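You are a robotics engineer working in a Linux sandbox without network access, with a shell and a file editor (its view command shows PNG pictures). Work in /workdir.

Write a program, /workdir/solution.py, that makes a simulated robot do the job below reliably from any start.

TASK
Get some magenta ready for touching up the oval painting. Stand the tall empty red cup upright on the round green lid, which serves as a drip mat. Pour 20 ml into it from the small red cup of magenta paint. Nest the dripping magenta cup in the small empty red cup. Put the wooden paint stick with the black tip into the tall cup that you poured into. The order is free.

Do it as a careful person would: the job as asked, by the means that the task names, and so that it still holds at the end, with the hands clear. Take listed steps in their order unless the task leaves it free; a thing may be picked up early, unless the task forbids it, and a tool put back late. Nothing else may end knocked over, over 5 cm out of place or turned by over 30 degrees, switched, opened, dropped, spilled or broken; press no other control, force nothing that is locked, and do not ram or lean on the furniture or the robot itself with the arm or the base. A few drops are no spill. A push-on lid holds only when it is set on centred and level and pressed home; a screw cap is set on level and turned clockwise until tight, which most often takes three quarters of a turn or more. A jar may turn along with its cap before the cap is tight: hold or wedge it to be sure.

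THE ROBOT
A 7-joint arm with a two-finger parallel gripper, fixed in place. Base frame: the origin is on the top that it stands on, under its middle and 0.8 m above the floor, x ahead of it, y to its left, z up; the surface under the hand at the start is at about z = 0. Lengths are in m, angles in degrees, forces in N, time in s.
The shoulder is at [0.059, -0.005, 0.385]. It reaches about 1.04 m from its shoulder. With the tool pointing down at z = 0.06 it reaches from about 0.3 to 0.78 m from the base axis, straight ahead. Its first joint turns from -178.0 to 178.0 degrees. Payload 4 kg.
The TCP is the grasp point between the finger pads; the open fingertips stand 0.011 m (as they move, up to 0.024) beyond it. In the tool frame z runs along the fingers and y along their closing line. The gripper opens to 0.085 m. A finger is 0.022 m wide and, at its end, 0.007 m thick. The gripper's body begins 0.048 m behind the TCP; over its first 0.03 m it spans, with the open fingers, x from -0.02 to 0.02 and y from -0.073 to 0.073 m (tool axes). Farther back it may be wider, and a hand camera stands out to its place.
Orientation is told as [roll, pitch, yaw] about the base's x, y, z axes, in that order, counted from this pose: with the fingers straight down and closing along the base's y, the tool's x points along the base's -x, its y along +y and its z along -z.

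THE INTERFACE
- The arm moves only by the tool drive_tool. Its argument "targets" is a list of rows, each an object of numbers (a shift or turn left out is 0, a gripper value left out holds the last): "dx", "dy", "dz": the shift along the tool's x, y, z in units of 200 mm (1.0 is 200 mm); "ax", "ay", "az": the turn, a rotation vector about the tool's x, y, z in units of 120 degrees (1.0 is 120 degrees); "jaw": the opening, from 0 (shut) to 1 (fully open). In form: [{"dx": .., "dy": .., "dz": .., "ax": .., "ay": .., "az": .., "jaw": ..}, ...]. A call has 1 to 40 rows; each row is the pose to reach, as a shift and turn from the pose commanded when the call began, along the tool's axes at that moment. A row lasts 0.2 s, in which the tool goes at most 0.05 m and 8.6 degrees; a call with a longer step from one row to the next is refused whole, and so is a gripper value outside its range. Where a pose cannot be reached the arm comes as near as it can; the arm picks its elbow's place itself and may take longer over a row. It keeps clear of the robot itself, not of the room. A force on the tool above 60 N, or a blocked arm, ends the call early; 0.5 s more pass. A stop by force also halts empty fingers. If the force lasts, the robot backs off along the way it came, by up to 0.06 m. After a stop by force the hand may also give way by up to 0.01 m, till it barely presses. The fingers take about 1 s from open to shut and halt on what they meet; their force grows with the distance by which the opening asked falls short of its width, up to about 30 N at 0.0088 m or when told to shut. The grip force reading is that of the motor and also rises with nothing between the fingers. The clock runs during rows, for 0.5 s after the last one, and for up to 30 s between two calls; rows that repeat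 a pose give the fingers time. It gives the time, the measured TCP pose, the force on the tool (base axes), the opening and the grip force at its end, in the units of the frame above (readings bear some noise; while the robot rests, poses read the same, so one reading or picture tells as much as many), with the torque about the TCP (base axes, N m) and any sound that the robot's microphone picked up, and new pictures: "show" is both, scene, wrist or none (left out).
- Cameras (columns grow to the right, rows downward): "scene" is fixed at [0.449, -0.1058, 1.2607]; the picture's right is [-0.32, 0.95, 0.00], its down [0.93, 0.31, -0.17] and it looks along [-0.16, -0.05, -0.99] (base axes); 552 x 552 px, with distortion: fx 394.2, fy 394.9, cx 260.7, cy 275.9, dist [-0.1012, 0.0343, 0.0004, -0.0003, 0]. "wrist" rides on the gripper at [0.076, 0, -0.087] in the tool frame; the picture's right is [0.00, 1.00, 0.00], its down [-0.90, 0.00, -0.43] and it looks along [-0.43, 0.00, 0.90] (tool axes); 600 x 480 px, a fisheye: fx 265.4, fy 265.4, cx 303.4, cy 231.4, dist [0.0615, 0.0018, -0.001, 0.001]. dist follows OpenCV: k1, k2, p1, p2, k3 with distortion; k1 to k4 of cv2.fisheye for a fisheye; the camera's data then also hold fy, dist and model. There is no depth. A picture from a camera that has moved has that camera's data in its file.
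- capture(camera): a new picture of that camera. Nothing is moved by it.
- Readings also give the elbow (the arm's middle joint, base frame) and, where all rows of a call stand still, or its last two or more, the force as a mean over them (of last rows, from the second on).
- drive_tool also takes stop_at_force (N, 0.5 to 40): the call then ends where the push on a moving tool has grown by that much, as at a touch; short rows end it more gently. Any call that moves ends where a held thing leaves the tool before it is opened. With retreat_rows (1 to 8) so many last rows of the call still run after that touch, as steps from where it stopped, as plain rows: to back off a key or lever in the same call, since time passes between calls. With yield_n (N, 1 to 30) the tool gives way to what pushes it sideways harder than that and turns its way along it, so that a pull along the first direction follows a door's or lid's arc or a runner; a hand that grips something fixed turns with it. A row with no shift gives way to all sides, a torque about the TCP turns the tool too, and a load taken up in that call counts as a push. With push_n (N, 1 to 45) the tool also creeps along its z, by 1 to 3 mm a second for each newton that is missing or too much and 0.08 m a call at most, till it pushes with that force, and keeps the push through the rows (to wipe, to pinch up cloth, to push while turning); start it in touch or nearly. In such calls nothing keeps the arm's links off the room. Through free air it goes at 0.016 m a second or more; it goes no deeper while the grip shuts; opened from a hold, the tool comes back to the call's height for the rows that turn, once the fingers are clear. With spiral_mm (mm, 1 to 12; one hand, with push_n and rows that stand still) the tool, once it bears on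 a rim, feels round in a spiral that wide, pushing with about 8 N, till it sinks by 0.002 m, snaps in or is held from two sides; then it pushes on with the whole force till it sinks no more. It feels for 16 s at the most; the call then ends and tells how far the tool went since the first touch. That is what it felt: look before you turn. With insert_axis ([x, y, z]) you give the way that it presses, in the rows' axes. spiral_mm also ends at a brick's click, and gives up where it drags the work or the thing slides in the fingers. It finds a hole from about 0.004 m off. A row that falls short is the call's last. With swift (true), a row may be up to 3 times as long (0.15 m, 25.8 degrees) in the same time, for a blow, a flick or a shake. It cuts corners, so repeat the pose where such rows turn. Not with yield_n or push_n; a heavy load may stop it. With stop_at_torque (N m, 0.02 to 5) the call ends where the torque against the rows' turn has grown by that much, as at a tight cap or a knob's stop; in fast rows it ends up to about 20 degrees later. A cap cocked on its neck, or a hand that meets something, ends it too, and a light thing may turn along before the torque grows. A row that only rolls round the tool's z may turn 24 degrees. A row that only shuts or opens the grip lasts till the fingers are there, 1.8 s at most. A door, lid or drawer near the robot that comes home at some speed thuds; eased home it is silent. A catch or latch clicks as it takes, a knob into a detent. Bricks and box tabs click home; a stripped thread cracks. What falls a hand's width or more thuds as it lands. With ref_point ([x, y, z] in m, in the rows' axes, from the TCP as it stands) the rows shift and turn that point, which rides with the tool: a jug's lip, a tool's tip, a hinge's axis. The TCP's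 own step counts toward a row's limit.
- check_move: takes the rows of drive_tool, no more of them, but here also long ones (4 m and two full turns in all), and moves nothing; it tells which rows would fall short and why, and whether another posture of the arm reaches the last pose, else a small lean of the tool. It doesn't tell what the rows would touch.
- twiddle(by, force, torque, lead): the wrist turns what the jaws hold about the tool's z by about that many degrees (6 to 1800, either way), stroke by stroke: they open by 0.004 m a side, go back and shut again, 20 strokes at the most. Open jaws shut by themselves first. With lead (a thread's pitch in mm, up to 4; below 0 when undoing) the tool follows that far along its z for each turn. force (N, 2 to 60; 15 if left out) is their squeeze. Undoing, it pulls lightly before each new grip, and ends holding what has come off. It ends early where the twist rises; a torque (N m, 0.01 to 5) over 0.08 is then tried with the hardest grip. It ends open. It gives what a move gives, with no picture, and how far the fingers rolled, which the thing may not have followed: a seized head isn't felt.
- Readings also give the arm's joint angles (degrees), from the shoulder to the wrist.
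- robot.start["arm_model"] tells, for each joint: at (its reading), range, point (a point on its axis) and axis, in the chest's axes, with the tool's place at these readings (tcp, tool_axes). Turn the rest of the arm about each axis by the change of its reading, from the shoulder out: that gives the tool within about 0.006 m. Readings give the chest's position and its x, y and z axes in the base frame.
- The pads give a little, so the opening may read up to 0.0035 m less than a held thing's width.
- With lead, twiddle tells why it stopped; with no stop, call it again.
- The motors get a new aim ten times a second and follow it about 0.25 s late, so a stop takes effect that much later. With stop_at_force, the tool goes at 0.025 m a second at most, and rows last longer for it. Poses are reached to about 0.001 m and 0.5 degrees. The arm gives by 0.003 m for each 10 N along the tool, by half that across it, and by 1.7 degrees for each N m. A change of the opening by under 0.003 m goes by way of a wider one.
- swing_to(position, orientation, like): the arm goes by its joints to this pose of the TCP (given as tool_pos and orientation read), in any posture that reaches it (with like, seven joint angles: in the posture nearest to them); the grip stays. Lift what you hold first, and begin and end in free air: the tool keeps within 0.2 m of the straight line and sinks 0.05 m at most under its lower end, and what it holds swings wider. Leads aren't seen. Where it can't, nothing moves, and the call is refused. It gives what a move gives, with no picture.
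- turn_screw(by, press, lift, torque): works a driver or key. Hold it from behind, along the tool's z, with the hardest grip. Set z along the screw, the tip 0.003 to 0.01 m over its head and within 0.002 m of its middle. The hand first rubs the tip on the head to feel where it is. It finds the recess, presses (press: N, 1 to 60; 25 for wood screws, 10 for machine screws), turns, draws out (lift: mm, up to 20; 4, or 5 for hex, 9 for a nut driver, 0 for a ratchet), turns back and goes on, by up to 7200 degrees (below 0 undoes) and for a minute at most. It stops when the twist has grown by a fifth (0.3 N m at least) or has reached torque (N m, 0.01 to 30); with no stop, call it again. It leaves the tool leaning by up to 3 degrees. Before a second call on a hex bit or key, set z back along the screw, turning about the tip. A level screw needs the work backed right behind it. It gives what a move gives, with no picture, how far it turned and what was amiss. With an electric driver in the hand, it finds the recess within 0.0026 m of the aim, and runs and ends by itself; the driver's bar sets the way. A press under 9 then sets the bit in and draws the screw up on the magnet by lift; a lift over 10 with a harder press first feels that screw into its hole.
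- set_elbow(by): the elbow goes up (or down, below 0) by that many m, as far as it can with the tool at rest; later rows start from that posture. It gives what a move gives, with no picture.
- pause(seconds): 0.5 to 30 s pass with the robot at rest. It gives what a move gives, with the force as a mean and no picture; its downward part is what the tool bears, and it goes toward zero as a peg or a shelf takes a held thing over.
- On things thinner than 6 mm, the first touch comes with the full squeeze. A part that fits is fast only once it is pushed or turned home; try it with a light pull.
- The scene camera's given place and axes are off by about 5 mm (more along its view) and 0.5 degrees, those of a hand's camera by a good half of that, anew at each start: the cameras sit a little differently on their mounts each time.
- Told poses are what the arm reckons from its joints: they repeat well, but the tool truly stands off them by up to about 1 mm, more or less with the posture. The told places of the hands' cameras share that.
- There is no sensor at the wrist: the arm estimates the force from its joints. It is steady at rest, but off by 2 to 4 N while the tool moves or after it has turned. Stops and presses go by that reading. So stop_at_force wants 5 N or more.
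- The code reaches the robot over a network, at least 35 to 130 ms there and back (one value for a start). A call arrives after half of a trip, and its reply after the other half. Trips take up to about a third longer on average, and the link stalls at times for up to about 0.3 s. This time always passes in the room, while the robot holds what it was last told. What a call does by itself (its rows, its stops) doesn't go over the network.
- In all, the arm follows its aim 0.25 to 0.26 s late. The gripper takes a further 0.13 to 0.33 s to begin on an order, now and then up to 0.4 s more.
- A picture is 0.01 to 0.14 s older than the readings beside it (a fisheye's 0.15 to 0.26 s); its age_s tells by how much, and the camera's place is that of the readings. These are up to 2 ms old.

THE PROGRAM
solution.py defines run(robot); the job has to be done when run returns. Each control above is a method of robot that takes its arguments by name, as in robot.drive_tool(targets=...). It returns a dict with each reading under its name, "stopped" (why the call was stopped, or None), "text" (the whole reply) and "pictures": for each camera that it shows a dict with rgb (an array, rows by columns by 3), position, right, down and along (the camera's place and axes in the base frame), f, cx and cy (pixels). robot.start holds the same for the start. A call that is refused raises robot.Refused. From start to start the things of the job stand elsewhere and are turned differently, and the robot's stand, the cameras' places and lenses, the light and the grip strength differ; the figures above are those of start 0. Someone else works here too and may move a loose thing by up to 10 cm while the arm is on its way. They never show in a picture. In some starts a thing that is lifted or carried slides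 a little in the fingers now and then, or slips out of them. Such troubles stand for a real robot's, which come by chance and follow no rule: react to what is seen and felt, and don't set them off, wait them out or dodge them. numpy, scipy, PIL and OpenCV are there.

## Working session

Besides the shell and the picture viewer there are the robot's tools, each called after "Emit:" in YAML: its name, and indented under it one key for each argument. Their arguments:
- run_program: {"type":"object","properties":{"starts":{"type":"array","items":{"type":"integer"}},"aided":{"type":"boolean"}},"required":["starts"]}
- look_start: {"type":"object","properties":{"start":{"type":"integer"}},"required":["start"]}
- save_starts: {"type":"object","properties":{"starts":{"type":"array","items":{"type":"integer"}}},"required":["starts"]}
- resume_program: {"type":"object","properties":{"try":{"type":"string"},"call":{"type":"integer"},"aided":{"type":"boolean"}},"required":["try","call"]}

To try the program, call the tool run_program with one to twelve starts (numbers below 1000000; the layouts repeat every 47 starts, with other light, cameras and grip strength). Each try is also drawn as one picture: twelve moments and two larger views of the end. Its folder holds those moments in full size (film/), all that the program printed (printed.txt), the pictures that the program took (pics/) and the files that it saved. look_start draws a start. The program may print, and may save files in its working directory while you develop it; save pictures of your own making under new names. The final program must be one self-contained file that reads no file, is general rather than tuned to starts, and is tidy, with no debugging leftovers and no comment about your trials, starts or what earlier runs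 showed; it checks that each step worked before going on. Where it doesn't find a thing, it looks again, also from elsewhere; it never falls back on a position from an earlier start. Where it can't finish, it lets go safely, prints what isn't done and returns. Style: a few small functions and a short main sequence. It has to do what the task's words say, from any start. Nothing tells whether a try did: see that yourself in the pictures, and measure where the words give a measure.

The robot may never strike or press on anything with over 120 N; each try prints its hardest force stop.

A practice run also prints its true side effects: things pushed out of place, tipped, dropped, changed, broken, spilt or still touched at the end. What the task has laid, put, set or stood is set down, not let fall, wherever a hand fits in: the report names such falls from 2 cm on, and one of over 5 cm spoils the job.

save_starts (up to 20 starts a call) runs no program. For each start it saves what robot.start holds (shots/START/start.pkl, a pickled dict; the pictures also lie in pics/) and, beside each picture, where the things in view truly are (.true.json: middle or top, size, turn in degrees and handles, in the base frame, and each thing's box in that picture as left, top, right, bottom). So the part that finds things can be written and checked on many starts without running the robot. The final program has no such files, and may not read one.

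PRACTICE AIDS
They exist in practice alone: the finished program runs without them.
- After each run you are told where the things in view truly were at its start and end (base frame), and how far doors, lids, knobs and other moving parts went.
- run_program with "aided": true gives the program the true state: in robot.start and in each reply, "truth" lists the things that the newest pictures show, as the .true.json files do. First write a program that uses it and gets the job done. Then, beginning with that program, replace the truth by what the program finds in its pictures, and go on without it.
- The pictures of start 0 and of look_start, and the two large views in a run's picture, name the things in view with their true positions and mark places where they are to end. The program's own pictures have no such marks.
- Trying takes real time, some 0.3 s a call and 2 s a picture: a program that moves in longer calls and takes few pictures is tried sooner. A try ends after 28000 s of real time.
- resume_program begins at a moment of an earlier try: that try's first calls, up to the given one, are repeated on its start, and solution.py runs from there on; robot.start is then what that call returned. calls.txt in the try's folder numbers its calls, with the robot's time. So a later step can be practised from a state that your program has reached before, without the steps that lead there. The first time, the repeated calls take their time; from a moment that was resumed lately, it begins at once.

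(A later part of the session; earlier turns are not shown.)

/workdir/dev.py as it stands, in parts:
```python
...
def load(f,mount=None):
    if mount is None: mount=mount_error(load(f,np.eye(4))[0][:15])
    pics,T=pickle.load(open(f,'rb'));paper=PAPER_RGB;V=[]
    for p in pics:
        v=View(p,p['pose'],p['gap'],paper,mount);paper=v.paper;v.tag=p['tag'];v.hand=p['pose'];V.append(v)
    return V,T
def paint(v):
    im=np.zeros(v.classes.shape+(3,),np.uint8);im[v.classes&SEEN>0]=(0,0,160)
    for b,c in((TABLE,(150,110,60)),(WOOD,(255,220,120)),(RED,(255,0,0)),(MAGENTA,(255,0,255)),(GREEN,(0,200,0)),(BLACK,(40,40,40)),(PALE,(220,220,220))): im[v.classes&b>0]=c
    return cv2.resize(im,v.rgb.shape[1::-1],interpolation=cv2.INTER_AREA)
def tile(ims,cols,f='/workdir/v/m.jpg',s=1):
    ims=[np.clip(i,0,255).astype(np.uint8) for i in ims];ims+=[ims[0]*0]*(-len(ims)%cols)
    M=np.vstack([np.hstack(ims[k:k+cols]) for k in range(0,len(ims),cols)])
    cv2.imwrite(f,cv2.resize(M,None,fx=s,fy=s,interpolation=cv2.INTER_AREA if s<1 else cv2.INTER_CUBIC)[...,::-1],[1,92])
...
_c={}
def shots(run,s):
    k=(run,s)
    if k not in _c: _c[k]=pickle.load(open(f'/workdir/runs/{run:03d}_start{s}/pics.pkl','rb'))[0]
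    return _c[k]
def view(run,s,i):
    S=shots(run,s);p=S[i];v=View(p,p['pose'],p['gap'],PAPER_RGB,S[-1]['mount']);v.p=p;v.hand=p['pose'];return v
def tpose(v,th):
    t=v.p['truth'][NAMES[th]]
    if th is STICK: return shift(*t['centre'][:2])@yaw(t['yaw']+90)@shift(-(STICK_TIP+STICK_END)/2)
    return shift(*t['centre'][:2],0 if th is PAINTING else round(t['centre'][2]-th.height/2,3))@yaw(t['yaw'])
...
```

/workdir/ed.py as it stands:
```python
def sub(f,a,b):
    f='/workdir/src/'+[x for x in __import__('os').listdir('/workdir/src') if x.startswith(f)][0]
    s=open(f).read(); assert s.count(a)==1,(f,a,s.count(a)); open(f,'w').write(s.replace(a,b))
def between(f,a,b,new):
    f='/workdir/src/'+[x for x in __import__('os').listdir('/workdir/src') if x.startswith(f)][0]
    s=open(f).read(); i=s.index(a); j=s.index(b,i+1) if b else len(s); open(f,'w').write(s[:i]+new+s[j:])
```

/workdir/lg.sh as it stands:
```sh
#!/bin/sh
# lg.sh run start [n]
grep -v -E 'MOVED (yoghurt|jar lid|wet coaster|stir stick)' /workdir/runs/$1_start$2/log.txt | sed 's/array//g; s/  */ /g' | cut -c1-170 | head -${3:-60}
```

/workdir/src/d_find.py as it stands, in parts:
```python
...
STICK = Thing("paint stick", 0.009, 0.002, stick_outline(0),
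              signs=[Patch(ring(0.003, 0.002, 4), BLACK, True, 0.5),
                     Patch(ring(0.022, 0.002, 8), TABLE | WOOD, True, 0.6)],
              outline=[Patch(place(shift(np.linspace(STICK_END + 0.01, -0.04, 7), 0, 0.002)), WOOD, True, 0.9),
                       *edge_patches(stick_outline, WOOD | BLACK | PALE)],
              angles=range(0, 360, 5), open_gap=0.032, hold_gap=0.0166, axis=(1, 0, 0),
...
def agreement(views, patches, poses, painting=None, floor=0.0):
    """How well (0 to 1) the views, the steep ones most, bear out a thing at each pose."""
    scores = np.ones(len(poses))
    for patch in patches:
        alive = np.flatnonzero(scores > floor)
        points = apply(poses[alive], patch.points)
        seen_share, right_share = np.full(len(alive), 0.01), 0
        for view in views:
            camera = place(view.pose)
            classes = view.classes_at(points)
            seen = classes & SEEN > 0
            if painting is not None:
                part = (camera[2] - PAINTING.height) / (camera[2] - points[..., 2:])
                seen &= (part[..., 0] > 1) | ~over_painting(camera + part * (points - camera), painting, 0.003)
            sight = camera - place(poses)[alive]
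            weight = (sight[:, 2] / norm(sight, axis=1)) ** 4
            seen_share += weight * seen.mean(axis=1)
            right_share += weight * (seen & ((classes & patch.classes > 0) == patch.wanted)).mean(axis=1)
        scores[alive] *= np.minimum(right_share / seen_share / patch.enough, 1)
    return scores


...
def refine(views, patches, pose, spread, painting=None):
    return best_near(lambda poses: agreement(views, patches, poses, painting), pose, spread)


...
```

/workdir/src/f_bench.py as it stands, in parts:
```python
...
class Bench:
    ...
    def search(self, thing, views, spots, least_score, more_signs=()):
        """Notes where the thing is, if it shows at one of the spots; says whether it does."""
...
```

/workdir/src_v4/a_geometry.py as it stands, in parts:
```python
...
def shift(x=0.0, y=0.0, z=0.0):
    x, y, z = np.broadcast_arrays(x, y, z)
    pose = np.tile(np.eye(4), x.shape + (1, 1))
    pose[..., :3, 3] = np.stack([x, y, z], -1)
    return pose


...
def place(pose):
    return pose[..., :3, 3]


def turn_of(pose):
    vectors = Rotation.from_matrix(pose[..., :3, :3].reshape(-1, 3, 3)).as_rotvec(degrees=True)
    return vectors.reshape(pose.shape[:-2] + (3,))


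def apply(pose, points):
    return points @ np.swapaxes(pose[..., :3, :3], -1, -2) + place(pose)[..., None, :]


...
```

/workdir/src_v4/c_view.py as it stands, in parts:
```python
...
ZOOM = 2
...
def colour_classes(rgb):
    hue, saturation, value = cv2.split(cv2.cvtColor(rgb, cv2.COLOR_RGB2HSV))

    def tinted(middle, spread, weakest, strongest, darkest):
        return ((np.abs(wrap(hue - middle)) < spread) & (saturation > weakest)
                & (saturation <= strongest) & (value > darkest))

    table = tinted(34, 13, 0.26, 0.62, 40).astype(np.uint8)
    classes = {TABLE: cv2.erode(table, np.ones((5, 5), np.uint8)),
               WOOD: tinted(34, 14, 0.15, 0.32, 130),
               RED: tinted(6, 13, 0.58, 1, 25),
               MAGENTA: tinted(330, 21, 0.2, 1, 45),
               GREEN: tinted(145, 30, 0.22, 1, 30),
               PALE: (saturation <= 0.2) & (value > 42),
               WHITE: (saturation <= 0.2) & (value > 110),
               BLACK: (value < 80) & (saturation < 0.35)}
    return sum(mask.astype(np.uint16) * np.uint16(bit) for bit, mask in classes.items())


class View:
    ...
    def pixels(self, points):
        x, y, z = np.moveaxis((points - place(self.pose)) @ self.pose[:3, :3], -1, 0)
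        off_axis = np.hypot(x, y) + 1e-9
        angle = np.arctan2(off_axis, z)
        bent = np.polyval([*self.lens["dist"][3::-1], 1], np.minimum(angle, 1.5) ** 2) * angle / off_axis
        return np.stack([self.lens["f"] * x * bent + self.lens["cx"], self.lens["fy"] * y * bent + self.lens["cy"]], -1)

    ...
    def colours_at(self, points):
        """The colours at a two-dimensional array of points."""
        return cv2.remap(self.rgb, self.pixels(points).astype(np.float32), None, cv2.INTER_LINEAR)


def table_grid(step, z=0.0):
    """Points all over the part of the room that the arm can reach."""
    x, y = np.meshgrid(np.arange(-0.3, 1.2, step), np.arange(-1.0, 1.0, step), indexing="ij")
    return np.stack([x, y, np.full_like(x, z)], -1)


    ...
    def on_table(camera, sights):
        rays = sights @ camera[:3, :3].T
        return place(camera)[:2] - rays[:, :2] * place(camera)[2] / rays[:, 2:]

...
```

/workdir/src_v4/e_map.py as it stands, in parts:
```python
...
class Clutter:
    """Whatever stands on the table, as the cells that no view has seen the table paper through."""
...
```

```bash
cd /workdir
./lg.sh 047 79 200 | tail -42; cat > t24.py <<'EOF'
exec(open('dev.py').read())
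run,s=int(sys.argv[1]),int(sys.argv[2])
ims=[]
for i in map(int,sys.argv[3:]):
    v=view(run,s,i); ims+=[v.rgb,paint(v)]
tile(ims,2 if len(ims)<5 else 4,s=1 if len(ims)<5 else .7)
EOF
```

```text
 184.0 approach #0/64 cost 0.07 swivel 84 tilt -86 q [ -1 69 -18 39 39 72 93] 
 184.0 hold magenta cup pic 29 gap 0.044 track 0.88 [-0.4 -1. 0.2] [0.5 0.1 0. ] err (([ 1. , 1.9, -0.7]), 0) nom 0 
 184.0 confirm tall cup pic 29 True 0.97 (([ 1.2, 2. , -0.5]), 0)
 188.4 hold magenta cup pic 30 gap 0.044 track 0.88 [ 0.2 0.1 -0.3] [0. 0. 0.] err (([ 1.2, 2. , -0.5]), 1) nom 0 
 188.4 confirm tall cup pic 30 True 0.97 (([ 0.8, 1.3, -0.5]), 0)
 208.9 tipped 60
 220.1 hold magenta cup pic 32 gap 0.044 track 0.88 [-0.2 0. 0.2] [-0.1 0.1 -0. ] err (([ 0.6, 1.6, -0.1]), 0) nom 0 
 220.1 confirm tall cup pic 32 True 0.98 (([ 1.5, 2.2, -0.5]), 0)
 220.1 volume pic 32 19.838687434051444
 236.8 approach #0/59 cost 0.17 swivel -10 tilt -20 q [-23 12 4 139 -7 49 -7] 
 236.8 hold magenta cup pic 33 gap 0.044 track 0.91 [ 0.5 0.5 -0.3] [-0.1 -0.3 0.1] err (([ 0.7, -1.8, -0.1]), 1) nom 1 
 236.8 confirm small empty cup pic 33 True 0.97 (([ 0.1, -0.9, 0. ]), 0)
 247.9 stop: stopped in row 17: the force on the tool changed by as much as was ask [0.2649, -0.0966, 0.077]
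 253.2 released
 253.2 confirm magenta cup pic 34 True 0.80 (([-0.1, -0.8, -1. ]), 1)
 260.0 search paint stick pic 36 0.80 (([ 1.5, -0.4, -1. ]), 0)
 267.5 approach #0/5 cost 0.95 swivel 8 tilt -30 q [17 74 -2 44 6 92 6] spin
 267.5 confirm paint stick pic 37 False 0.11 (([ 1.5, -0.4, -1. ]), 0)
 267.5 grasp TROUBLE the paint stick is no longer where it was
 278.2 unwind
 283.1 search paint stick pic 39 0.76 (([ 1.6, -0.2, -1. ]), 0)
 290.9 approach #0/5 cost 0.95 swivel 8 tilt -30 q [21 74 9 44 -3 92 11] spin
 290.9 confirm paint stick pic 40 False 0.06 (([ 1.6, -0.2, -1. ]), 0)
 290.9 grasp TROUBLE the paint stick is no longer where it was
 302.0 unwind
 306.9 search paint stick pic 42 0.81 (([ 2.3, -0.4, -1. ]), 0)
 314.8 approach #0/5 cost 0.95 swivel 8 tilt -30 q [20 74 8 44 -3 92 10] spin
 314.8 confirm paint stick pic 43 False 0.12 (([ 2.3, -0.4, -1. ]), 0)
 314.8 grasp TROUBLE the paint stick is no longer where it was
 325.6 unwind
 330.5 search paint stick pic 45 0.79 (([ 2.4, -0.2, -1. ]), 0)
 338.2 approach #0/4 cost 0.95 swivel 8 tilt -30 q [20 74 8 44 -3 92 10] spin
 338.2 confirm paint stick pic 46 False 0.10 (([ 2.4, -0.2, -1. ]), 0)
 338.2 grasp TROUBLE the paint stick is no longer where it was
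 348.8 unwind
 353.8 search paint stick pic 48 0.81 (([ 1.6, -0.4, -1. ]), 0)
 361.4 approach #0/5 cost 0.95 swivel 8 tilt -30 q [20 74 8 44 -3 92 10] spin
 361.4 confirm paint stick pic 49 False 0.05 (([ 1.6, -0.4, -1. ]), 0)
 361.4 grasp TROUBLE the paint stick is no longer where it was
 372.3 unwind
 376.8 unwind
 376.8 real 774s
```

```bash
cd /workdir && python3 t24.py 47 79 36 37
```

```text
(no output)
```

View /workdir/v/m.jpg

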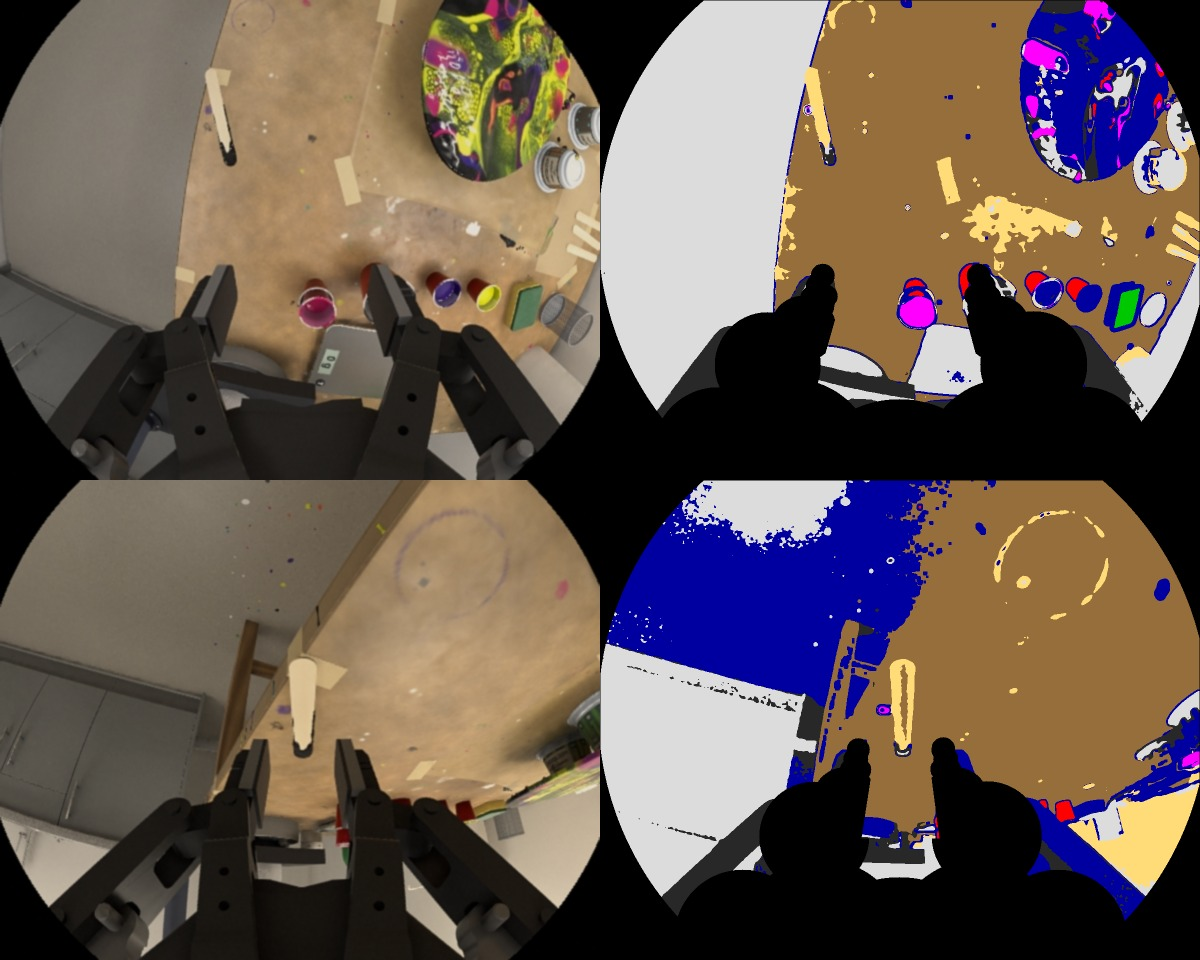

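```bash
cd /workdir && cat > t25.py <<'EOF'
exec(open('dev.py').read())
import re
cases=[]
for d in sorted(glob.glob('runs/04[17]_start*')):
    run,s=int(d[5:8]),int(d.split('start')[1])
    seen=0
    for l in open(d+'/log.txt'):
        m=re.search(r'confirm paint stick pic (\d+) (\w+) ([\d.]+)',l)
        if m and seen<3: cases.append((run,s,int(m[1]),m[2],m[3])); seen+=1
out=[];ims=[]
for run,s,i,ok,sc in cases:
    v=view(run,s,i)
    try: P=tpose(v,STICK)
    except Exception as e: continue
    if v.p['truth']['paint stick']['centre'][2]>.003: continue
    ys=np.array([-.013,-.0105,-.007,-.004,0,.004,.007,.0105,.013])
    pts=apply(P,place(shift(np.linspace(-.125,-.04,20)[:,None],ys,.002)).reshape(-1,3)).reshape(20,-1,3)
    hsv=cv2.cvtColor(v.colours_at(pts),cv2.COLOR_RGB2HSV)
    print(run,s,i,ok,sc,'S',np.round(np.median(hsv[...,1],0),2),'V',np.round(np.median(hsv[...,2],0)).astype(int))
    v.classes=v.classes.astype(np.uint16); out.append((run,s,i))
    g=apply(P,place(shift(np.arange(-.16,.03,.0005)[:,None],np.arange(-.025,.025,.0005),.002)).reshape(-1,3)).reshape(-1,100,3)
    ims.append(v.colours_at(g))
pickle.dump(out,open('stickcases.pkl','wb'))
tile(ims,14,s=1)
EOF
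python3 t25.py
```

```text
41 10 37 True 0.96 S [0.38 0.33 0.26 0.27 0.28 0.27 0.27 0.36 0.36] V [182 192 237 236 235 236 229 180 187]
41 10 41 True 0.93 S [0.38 0.34 0.26 0.27 0.28 0.27 0.27 0.36 0.36] V [185 190 237 236 235 237 234 178 185]
41 10 45 True 0.95 S [0.38 0.33 0.26 0.27 0.28 0.27 0.27 0.35 0.36] V [182 195 237 237 236 236 232 179 188]
41 38 34 True 0.47 S [0.43 0.41 0.25 0.26 0.27 0.26 0.25 0.44 0.44] V [165 156 233 238 235 237 234 139 154]
41 38 51 True 0.91 S [0.36 0.35 0.25 0.26 0.27 0.27 0.25 0.34 0.35] V [180 170 258 257 256 259 258 173 189]
41 38 67 True 0.85 S [0.4  0.25 0.25 0.26 0.26 0.24 0.31 0.39 0.38] V [126 208 212 213 215 223 179 160 166]
41 60 33 True 0.84 S [0.43 0.42 0.29 0.24 0.24 0.25 0.23 0.25 0.37] V [179 177 214 238 238 238 238 228 180]
41 61 33 True 0.86 S [0.42 0.37 0.25 0.26 0.27 0.26 0.24 0.4  0.41] V [150 157 217 215 214 217 219 154 163]
41 68 33 True 0.95 S [0.41 0.41 0.26 0.27 0.28 0.28 0.27 0.4  0.41] V [163 155 236 236 234 235 236 151 157]
41 79 33 False 0.11 S [0.45 0.46 0.34 0.31 0.32 0.32 0.31 0.37 0.43] V [157 154 196 219 219 218 220 163 152]
41 79 36 False 0.06 S [0.45 0.46 0.33 0.31 0.32 0.32 0.31 0.38 0.43] V [158 157 200 220 220 219 220 164 153]
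41 79 39 False 0.06 S [0.45 0.45 0.34 0.31 0.32 0.32 0.31 0.34 0.43] V [158 156 190 220 220 219 220 178 152]
41 8 33 True 0.92 S [0.46 0.46 0.25 0.25 0.26 0.26 0.24 0.38 0.42] V [172 165 233 233 231 231 232 146 155]
41 83 33 True 0.89 S [0.42 0.38 0.26 0.27 0.27 0.27 0.26 0.41 0.41] V [149 156 217 218 216 218 214 143 158]
41 83 61 True 0.93 S [0.45 0.39 0.24 0.25 0.27 0.26 0.25 0.44 0.44] V [171 173 236 236 235 235 229 161 174]
41 83 65 True 0.94 S [0.43 0.34 0.25 0.26 0.27 0.26 0.26 0.44 0.44] V [173 192 237 237 237 237 228 169 178]
41 84 48 True 0.46 S [0.41 0.41 0.34 0.29 0.29 0.3  0.29 0.31 0.41] V [170 165 187 228 228 230 232 201 155]
41 88 33 True 0.93 S [0.4  0.38 0.27 0.28 0.29 0.28 0.27 0.38 0.38] V [159 155 243 241 241 242 244 145 159]
47 10 39 True 0.95 S [0.37 0.32 0.26 0.27 0.28 0.27 0.27 0.35 0.36] V [181 199 237 237 235 237 230 178 188]
47 10 40 True 0.96 S [0.37 0.33 0.25 0.27 0.29 0.28 0.28 0.34 0.36] V [179 190 241 239 236 233 214 168 177]
47 13 41 True 0.71 S [0.43 0.42 0.27 0.24 0.26 0.26 0.24 0.31 0.39] V [179 176 227 243 243 243 243 209 180]
47 13 42 True 0.67 S [0.43 0.42 0.27 0.26 0.27 0.27 0.25 0.32 0.39] V [176 172 219 241 241 243 244 202 179]
47 14 37 True 0.85 S [0.43 0.3  0.25 0.26 0.27 0.25 0.28 0.41 0.41] V [149 193 215 215 214 218 190 159 166]
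47 14 38 True 0.82 S [0.42 0.3  0.25 0.26 0.27 0.26 0.28 0.4  0.4 ] V [136 179 210 209 207 206 180 141 148]
47 16 53 True 0.62 S [0.33 0.33 0.21 0.21 0.22 0.22 0.2  0.28 0.31] V [179 174 239 239 241 243 243 186 182]
47 16 54 True 0.63 S [0.33 0.33 0.21 0.22 0.23 0.23 0.22 0.35 0.35] V [175 167 233 223 215 206 202 148 163]
47 16 58 True 0.60 S [0.31 0.33 0.21 0.22 0.22 0.22 0.2  0.26 0.31] V [179 173 234 238 240 242 244 202 181]
47 26 49 True 0.95 S [0.39 0.34 0.26 0.27 0.28 0.27 0.26 0.38 0.4 ] V [143 161 233 230 233 231 229 159 170]
47 26 50 True 0.83 S [0.4  0.35 0.26 0.27 0.28 0.27 0.26 0.39 0.41] V [142 153 231 228 227 230 215 147 164]
47 39 49 True 0.73 S [0.38 0.31 0.25 0.26 0.27 0.26 0.26 0.39 0.4 ] V [152 179 228 226 226 228 213 154 160]
47 39 50 True 0.83 S [0.39 0.32 0.26 0.26 0.27 0.26 0.26 0.4  0.41] V [145 157 222 221 222 226 211 151 160]
47 41 37 True 0.91 S [0.41 0.41 0.29 0.28 0.29 0.29 0.28 0.32 0.39] V [167 157 220 241 240 239 242 196 148]
47 41 38 True 0.93 S [0.4  0.4  0.27 0.28 0.29 0.3  0.29 0.35 0.39] V [154 147 213 215 214 214 218 154 142]
47 41 41 True 0.95 S [0.41 0.41 0.28 0.28 0.29 0.29 0.27 0.34 0.39] V [169 164 238 238 238 239 240 175 155]
47 63 49 True 0.62 S [0.33 0.26 0.21 0.22 0.22 0.21 0.21 0.31 0.33] V [171 199 245 246 247 250 233 183 190]
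47 63 50 False 0.60 S [0.33 0.25 0.22 0.23 0.24 0.23 0.23 0.35 0.35] V [172 194 224 218 206 203 183 164 175]
47 63 53 True 0.62 S [0.33 0.24 0.21 0.22 0.22 0.21 0.22 0.31 0.33] V [171 208 245 247 247 249 222 184 189]
47 79 37 False 0.11 S [0.46 0.46 0.32 0.31 0.32 0.32 0.31 0.42 0.44] V [156 151 213 219 219 219 220 141 155]
47 79 40 False 0.06 S [0.45 0.46 0.34 0.31 0.32 0.33 0.31 0.36 0.43] V [158 153 200 220 219 219 220 169 151]
47 79 43 False 0.12 S [0.45 0.46 0.33 0.31 0.32 0.32 0.31 0.36 0.43] V [158 157 200 219 220 219 220 165 154]
47 83 50 True 0.93 S [0.4  0.35 0.24 0.25 0.26 0.25 0.24 0.4  0.42] V [156 165 220 219 217 217 217 150 152]
47 83 51 True 0.91 S [0.41 0.35 0.24 0.26 0.27 0.26 0.24 0.4  0.42] V [145 156 210 207 205 205 195 134 145]
47 84 53 True 0.48 S [0.41 0.41 0.34 0.29 0.29 0.3  0.29 0.31 0.41] V [170 164 185 228 230 230 232 206 153]
47 84 54 False 0.22 S [0.42 0.42 0.35 0.3  0.31 0.32 0.3  0.32 0.42] V [172 166 186 231 232 231 233 203 151]
47 84 57 True 0.51 S [0.41 0.41 0.34 0.29 0.3  0.3  0.29 0.31 0.41] V [170 166 182 230 228 229 231 196 157]
```

View /workdir/v/m.jpg

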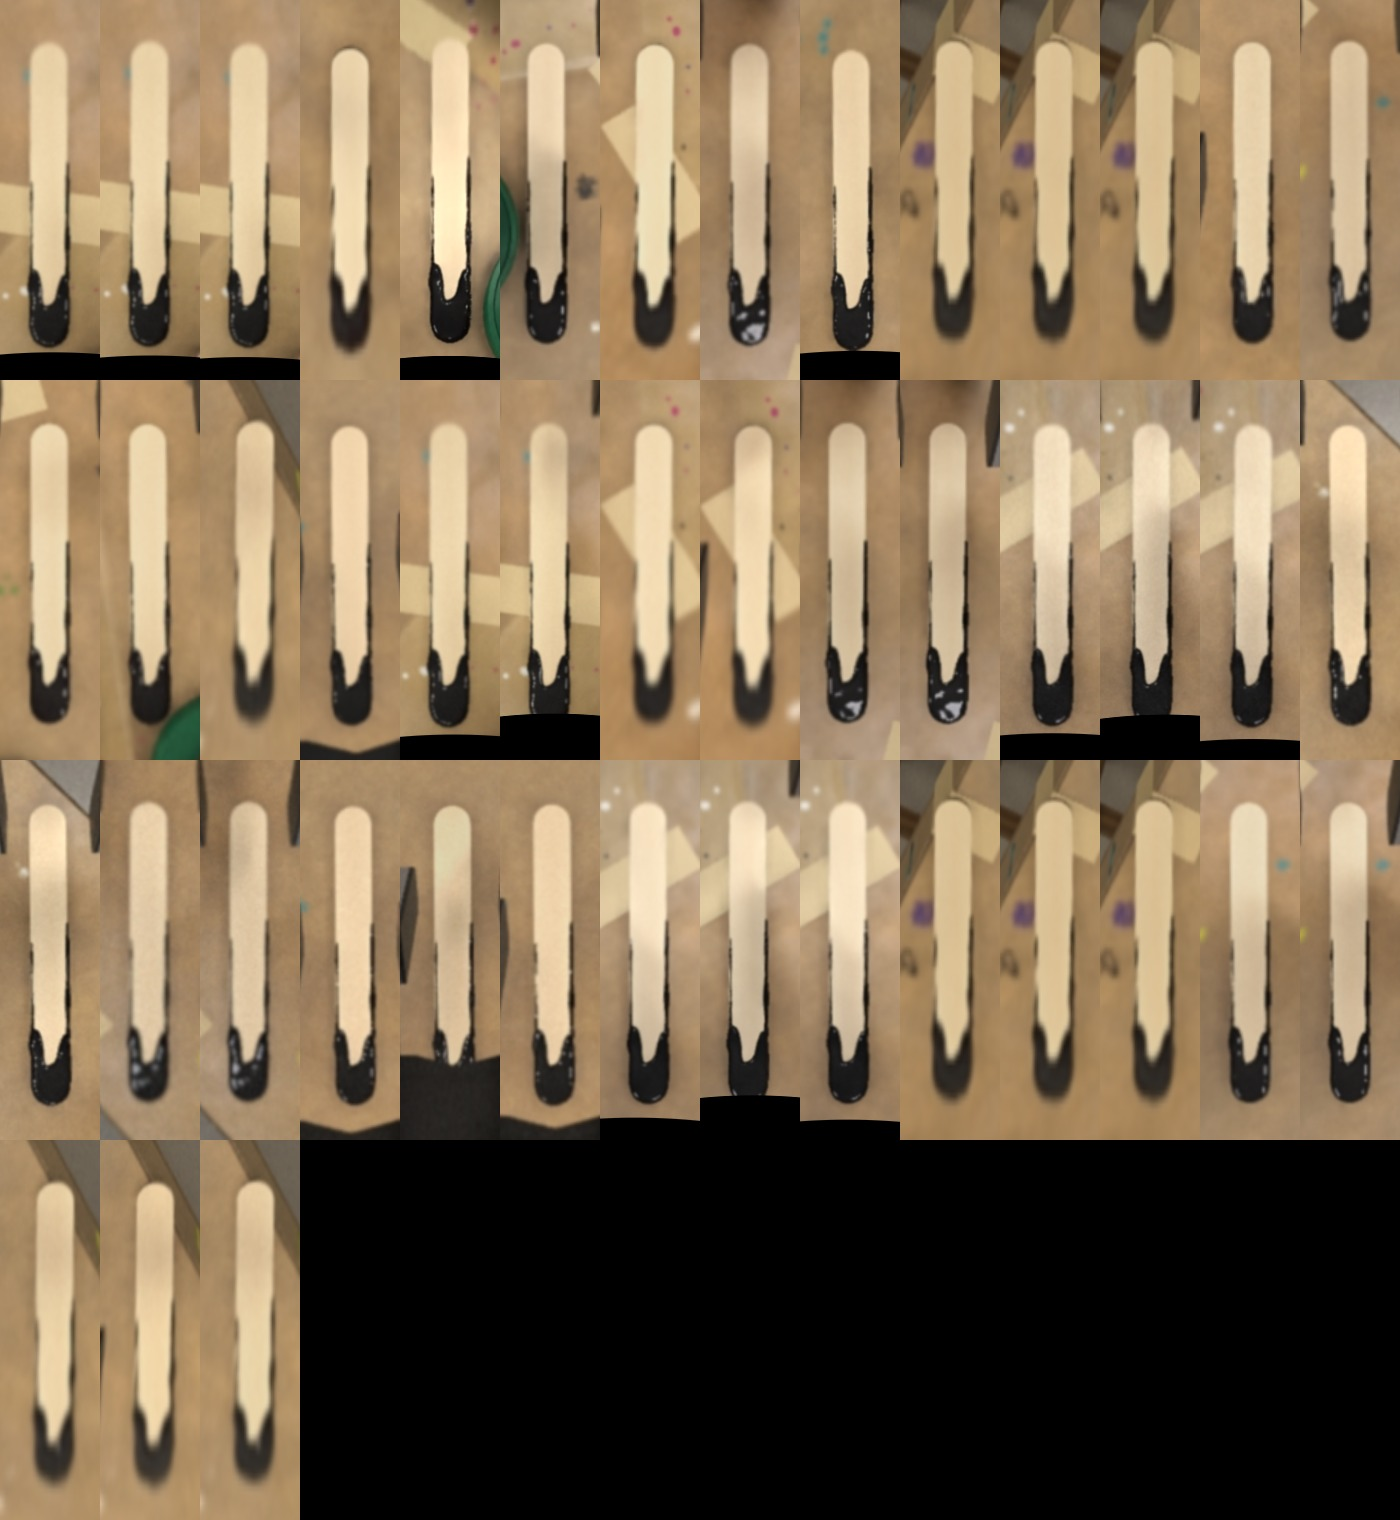

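```bash
cd /workdir && cp -r src src_v5 && cat > /tmp/e.py <<'EOF'
from ed import *
sub('c','''    table = tinted(34, 13, 0.26, 0.62, 40).astype(np.uint8)
''','''    table = tinted(34, 13, 0.26, 0.62, 40).astype(np.uint8)
    blue = rgb[..., 2].clip(max=255).astype(np.uint8)
    bright_strip = blue > 1.3 * cv2.morphologyEx(blue, cv2.MORPH_OPEN, np.ones((50 * ZOOM,) * 2, np.uint8))
''')
sub('c','''WOOD: tinted(34, 14, 0.15, 0.32, 130),''','''WOOD: tinted(34, 14, 0.15, 0.29, 130) | tinted(34, 14, 0.15, 0.36, 170) & bright_strip,''')
EOF
PYTHONPATH=. python3 /tmp/e.py; cat > t26.py <<'EOF'
exec(open('dev.py').read())
for run,s,i in pickle.load(open('stickcases.pkl','rb')):
    v=view(run,s,i); P=tpose(v,STICK)
    p0=v.p['poses']['paint stick']
    t=time.time();p,sc=refine([v],STICK.outline,p0,[.003,.003,0,0,0,1.5])
    e=inv(P)@p
    print(run,s,i,'%.2f'%sc,np.round(place(e@shift(-.11))[:2]*1e3+[110,0],1),np.round(turn_of(e)[2],1),end=' | ')
print()
for d in sorted(glob.glob('runs/04[17]_start*')):
    run,s=int(d[5:8]),int(d.split('start')[1])
    V=[view(run,s,i) for i in range(10)]
    C=Clutter(V); spots=table_grid(.008).reshape(-1,3); spots=spots[C.on_table(spots)]
    S=shots(run,s); pa=S[-1]['poses']['painting']
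    p,sc=search(V,STICK,spots,pa)
    v=view(run,s,11)
    try: e=np.round(1e3*(place(p)-place(tpose(v,STICK))),1)[:2]
    except Exception: e='?'
    print(run,s,'%.2f'%sc,e,end=' | ',flush=True); _c.clear()
EOF
time python3 t26.py
```

```text
41 10 37 0.88 [-0.4 -1. ] 0.1 | 41 10 41 0.86 [-1.4 -0.5] -0.3 | 41 10 45 0.89 [-0.3 -0.9] -0.3 | 41 38 34 0.47 [-0.8 -0.1] -0.4 | 41 38 51 0.84 [-2.4  0.3] -0.4 | 41 38 67 0.84 [-1.2 -2.2] 0.1 | 41 60 33 0.69 [-0.5  1.9] -0.2 | 41 61 33 0.86 [-0.6 -0.3] -0.3 | 41 68 33 0.97 [2.2 0.3] 0.6 | 41 79 33 0.44 [-6.4  1.7] -0.5 | 41 79 36 0.44 [-6.6  1.4] 0.0 | 41 79 39 0.47 [-4.3  1.6] -0.2 | 41 8 33 0.92 [-1.9  0.8] 0.0 | 41 83 33 0.94 [-2.4 -0.6] 0.4 | 41 83 61 0.94 [-1.3 -0.6] -0.0 | 41 83 65 0.96 [-1.  -1.4] 0.5 | 41 84 48 0.46 [-2.9  2.1] -0.5 | 41 88 33 0.93 [-0.1 -0.2] 0.2 | 47 10 39 0.88 [-0.3 -1.1] -0.1 | 47 10 40 0.87 [-0.6 -0.9] 0.4 | 47 13 41 0.59 [-2.   1.4] -0.2 | 47 13 42 0.56 [-1.3  1.4] -0.2 | 47 14 37 0.84 [-1.5 -1.4] -0.4 | 47 14 38 0.86 [-1.2 -1.3] -0.0 | 47 16 53 0.74 [0.3 0. ] 0.7 | 47 16 54 0.71 [-1.2 -0.7] 1.0 | 47 16 58 0.80 [0.1 0.9] -0.1 | 47 26 49 0.79 [-0.7 -1. ] 0.5 | 47 26 50 0.89 [-0.7 -1.2] 0.5 | 47 39 49 0.89 [-2.2 -1. ] 0.0 | 47 39 50 0.89 [-2.1 -0.8] -0.3 | 47 41 37 0.90 [-0.6  1. ] 0.6 | 47 41 38 0.90 [0.3 0.8] 0.9 | 47 41 41 0.95 [-0.7  0.8] 0.3 | 47 63 49 0.70 [-1.  -3.1] 1.3 | 47 63 50 0.69 [-1.6 -2.9] 1.1 | 47 63 53 0.70 [-1.2 -3.5] 1.2 | 47 79 37 0.46 [-4.9  0.9] -0.2 | 47 79 40 0.45 [-6.3  1.5] -0.5 | 47 79 43 0.46 [-5.3  1.6] -0.5 | 47 83 50 0.97 [-1.5 -0.6] 0.2 | 47 83 51 0.94 [-0.9 -1.1] 0.5 | 47 84 53 0.47 [-1.9  2.3] -0.5 | 47 84 54 0.31 [-2.   2.2] -0.4 | 47 84 57 0.47 [-2.5  2.1] -0.4 | 
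41 10 0.67 [-0.3 -0.6] | 41 26 0.61 [-1.3 -0.3] | 41 38 0.77 [-0.5  0.6] | 41 60 0.61 [ 0.9 -0.3] | 41 61 0.65 [-0.1 -0.5] | 41 63 0.58 [0.5 2.2] | 41 68 0.70 [-3.  -1.1] | 41 79 0.57 [2.4 0.9] | 41 8 0.71 [ 1.9 -2.6] | 41 83 0.78 [-0.9 -2. ] | 41 84 0.63 [-0.7 -1.6] | 41 88 0.68 [ 1.2 -2.3] | 47 10 0.65 [-0.4 -0.7] | 47 13 0.55 [3.1 0. ] | 47 14 0.66 [-0.6  1.1] | 47 16 0.60 [3.5 0.3] | 47 26 0.59 [-1.1 -0.7] | 47 38 0.73 [-0.7  0.9] | 47 39 0.64 [-2.2  2.2] | 47 41 0.69 [ 0.1 -1.2] | 47 63 0.59 [0.3 2.2] | 47 79 0.61 [2.2 1. ] | 47 83 0.75 [ 0.  -1.6] | 47 84 0.60 [-0.3 -1.8] | 
real	2m52.163s
user	2m54.386s
sys	0m8.204s
```

```bash
cd /workdir && cat > t27.py <<'EOF'
exec(open('dev.py').read())
ims=[]
for run,s,i in [(47,84,54),(47,84,53),(47,79,37),(41,38,34),(47,13,42),(47,63,50),(47,16,54)]:
    v=view(run,s,i); P=tpose(v,STICK)
    p,sc=refine([v],STICK.outline,v.p['poses']['paint stick'],[.003,.003,0,0,0,1.5])
    print(run,s,i,[round(agreement([v],[q],p[None])[0],2) for q in STICK.outline])
    g=apply(p,place(shift(np.arange(-.16,.03,.0005)[:,None],np.arange(-.025,.025,.0005),.002)).reshape(-1,3)).reshape(-1,100,3)
    ims.append(v.colours_at(g))
    ims.append(cv2.remap(paint(v),v.pixels(g).astype(np.float32),None,cv2.INTER_NEAREST))
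tile(ims,14,s=1)
EOF
python3 t27.py
```

```text
47 84 54 [np.float64(0.75), np.float64(0.61), np.float64(0.67)]
47 84 53 [np.float64(0.87), np.float64(0.7), np.float64(0.78)]
47 79 37 [np.float64(0.87), np.float64(0.68), np.float64(0.78)]
41 38 34 [np.float64(0.87), np.float64(0.68), np.float64(0.78)]
47 13 42 [np.float64(0.97), np.float64(0.79), np.float64(0.72)]
47 63 50 [np.float64(1.0), np.float64(0.96), np.float64(0.72)]
47 16 54 [np.float64(1.0), np.float64(0.98), np.float64(0.72)]
```

View /workdir/v/m.jpg

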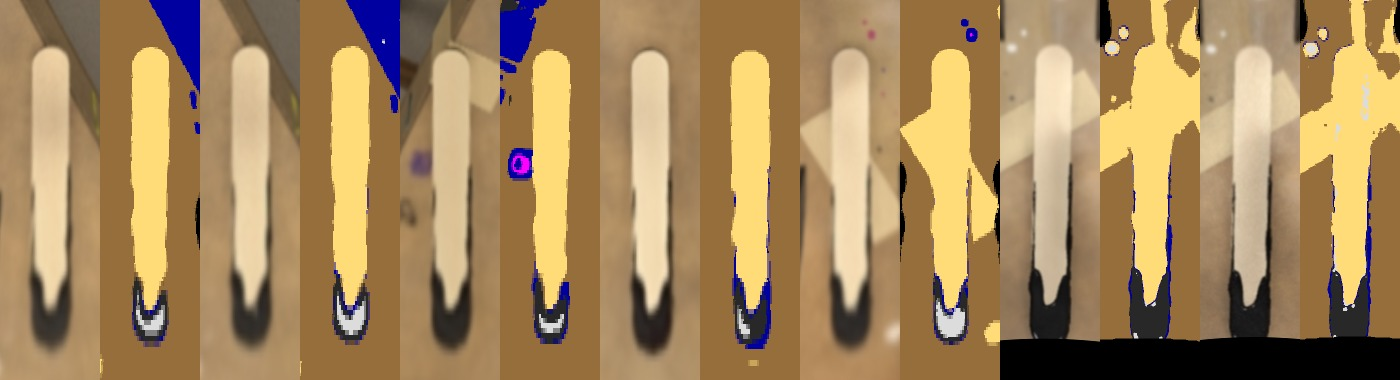

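```bash
cd /workdir && cat > /tmp/e.py <<'EOF'
from ed import *
sub('d','np.full(len(alive), 0.01), 0','np.full(len(alive), 0.001 * len(views)), 0')
EOF
PYTHONPATH=. python3 /tmp/e.py; sed -i '/^for d in sorted/,$d' t26.py; python3 t26.py; ./lg.sh 047 38 60 | sed -n 8,40p
```

```text
41 10 37 0.90 [-0.4 -1. ] 0.1 | 41 10 41 0.87 [-1.4 -0.5] -0.3 | 41 10 45 0.90 [-0.3 -0.9] -0.3 | 41 38 34 0.83 [-0.9 -0.1] -0.5 | 41 38 51 0.86 [-2.4  0.3] -0.4 | 41 38 67 0.86 [-1.2 -2.2] 0.1 | 41 60 33 0.80 [-0.5  1.9] -0.2 | 41 61 33 0.88 [-0.6 -0.3] -0.3 | 41 68 33 0.99 [2.2 0.3] 0.6 | 41 79 33 0.76 [-6.2  1.7] -0.6 | 41 79 36 0.75 [-5.5  1.4] 0.0 | 41 79 39 0.82 [-4.3  1.6] -0.2 | 41 8 33 0.97 [-1.9  0.8] 0.0 | 41 83 33 0.98 [-2.4 -0.7] 0.5 | 41 83 61 0.98 [-1.3 -0.6] -0.0 | 41 83 65 1.00 [-1.  -1.4] 0.5 | 41 84 48 0.84 [-2.6  2.1] -0.5 | 41 88 33 0.96 [-0.1 -0.2] 0.2 | 47 10 39 0.89 [-0.3 -1.1] -0.1 | 47 10 40 0.89 [-0.6 -0.9] 0.4 | 47 13 41 0.70 [-2.   1.4] -0.2 | 47 13 42 0.75 [-1.   1.3] -0.1 | 47 14 37 0.86 [-1.5 -1.4] -0.4 | 47 14 38 0.88 [-1.2 -1.3] -0.0 | 47 16 53 0.75 [0.3 0. ] 0.7 | 47 16 54 0.72 [-1.2 -0.7] 1.0 | 47 16 58 0.81 [0.1 0.9] -0.1 | 47 26 49 0.81 [-0.7 -1. ] 0.5 | 47 26 50 0.91 [-0.7 -1.2] 0.5 | 47 39 49 0.92 [-2.2 -1. ] 0.0 | 47 39 50 0.92 [-2.1 -0.8] -0.3 | 47 41 37 0.92 [-0.6  1. ] 0.6 | 47 41 38 0.95 [0.2 0.8] 0.9 | 47 41 41 0.98 [-0.7  0.8] 0.3 | 47 63 49 0.71 [-1.  -3.1] 1.3 | 47 63 50 0.71 [-1.6 -2.9] 1.1 | 47 63 53 0.71 [-1.2 -3.5] 1.2 | 47 79 37 0.80 [-4.9  0.8] -0.2 | 47 79 40 0.77 [-6.2  1.5] -0.5 | 47 79 43 0.79 [-5.4  1.5] -0.5 | 47 83 50 0.99 [-1.5 -0.6] 0.2 | 47 83 51 0.97 [-1.  -1.1] 0.5 | 47 84 53 0.87 [-1.3  2.3] -0.5 | 47 84 54 0.83 [-1.5  2.5] -0.6 | 47 84 57 0.84 [-2.6  2. ] -0.3 | 
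 43.8 mount [ 1.415 -0.099 0.377] [ 0.452 0.066 -0.104] real 103s
 69.8 search green lid pic 11 0.82 (([-1.5, 2.4, 0. ]), 0)
 75.0 unwind
 86.0 search tall cup pic 14 0.96 (([-1.1, 0.9, -0.5]), 0)
 94.7 approach #0/4 cost 0.92 swivel -16 tilt 57 q [ 0 82 34 54 5 -4 -46] 
 94.7 confirm tall cup pic 15 True 0.58 (([-3.1, 0. , -0.5]), 0)
 96.5 confirm tall cup pic 16 True 0.63 (([-2.6, 0.3, -0.5]), 0)
 102.7 took tall cup 0.0643 0.1 real 23s
 105.3 hold tall cup pic 17 gap 0.0643 err (([-1.9, 1.2, 10.4]), 0) nom 0 
 122.8 approach #0/56 cost 0.22 swivel 117 tilt 57 q [-172 98 -79 122 49 61 75] 
 122.8 hold tall cup pic 18 gap 0.0643 err (([-1.8, 0.5, 11.9]), 1) nom 0 
 122.8 confirm green lid pic 18 False 0.00 (([-1.5, 2.4, 0. ]), 0)
 122.8 search green lid pic 18 0.00 -
 150.1 released
 159.8 unwind
 165.4 search green lid pic 20 0.83 (([-1.3, 2.2, 0. ]), 0)
 170.2 unwind
 181.2 search tall cup pic 23 0.89 (([-1.3, 1.3, -0.5]), 0)
 189.5 approach #0/4 cost 0.81 swivel -16 tilt 57 q [ 1 82 35 55 12 -4 -54] 
 189.5 confirm tall cup pic 24 True 0.58 (([-3. , -0.1, -0.5]), 0)
 191.3 confirm tall cup pic 25 True 0.64 (([-2.7, 0.6, -0.5]), 0)
 197.3 took tall cup 0.0643 0.0 real 22s
 199.9 hold tall cup pic 26 gap 0.0643 err (([-2.3, 1.4, 10.1]), 0) nom 0 
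 217.6 approach #0/55 cost 0.23 swivel 117 tilt 57 q [-171 99 -80 121 48 62 75] 
 217.6 hold tall cup pic 27 gap 0.0643 err (([-2.6, -0.9, 11.4]), 1) nom 0 
 217.6 confirm green lid pic 27 False 0.00 (([-1.3, 2.2, 0. ]), 0)
 217.6 search green lid pic 27 0.00 -
 245.2 released
 254.8 unwind
 260.4 search green lid pic 29 0.82 (([-2. , 1.9, 0. ]), 0)
 265.6 unwind
 276.6 search tall cup pic 32 0.96 (([-1.5, 2.3, -0.5]), 0)
 284.9 approach #0/4 cost 1.03 swivel -16 tilt 57 q [ 0 82 34 55 5 -5 -46] 
```

```bash
cd /workdir && python3 t24.py 47 38 15 18; python3 - <<'EOF'
exec(open('/workdir/dev.py').read())
v=view(47,38,18)
print(v.p['truth']['tub lid'], v.p['truth']['mixing cup']['centre'], v.pixels(np.array(v.p['truth']['tub lid']['centre'])), v.hand)
EOF
```

```text
{'name': 'tub lid', 'centre': [0.25, -0.218, 0.005], 'size': [0.089, 0.089, 0.01], 'yaw': -12.0, 'tilt': 0, 'foot_top_z': [0.0, 0.01]} [0.125, -0.238, 0.127] [304.396 216.089] [[ 0.541  0.174  0.823  0.109]
 [ 0.095 -0.985  0.145 -0.24 ]
 [ 0.836  0.    -0.549  0.141]
 [ 0.     0.     0.     1.   ]]
```

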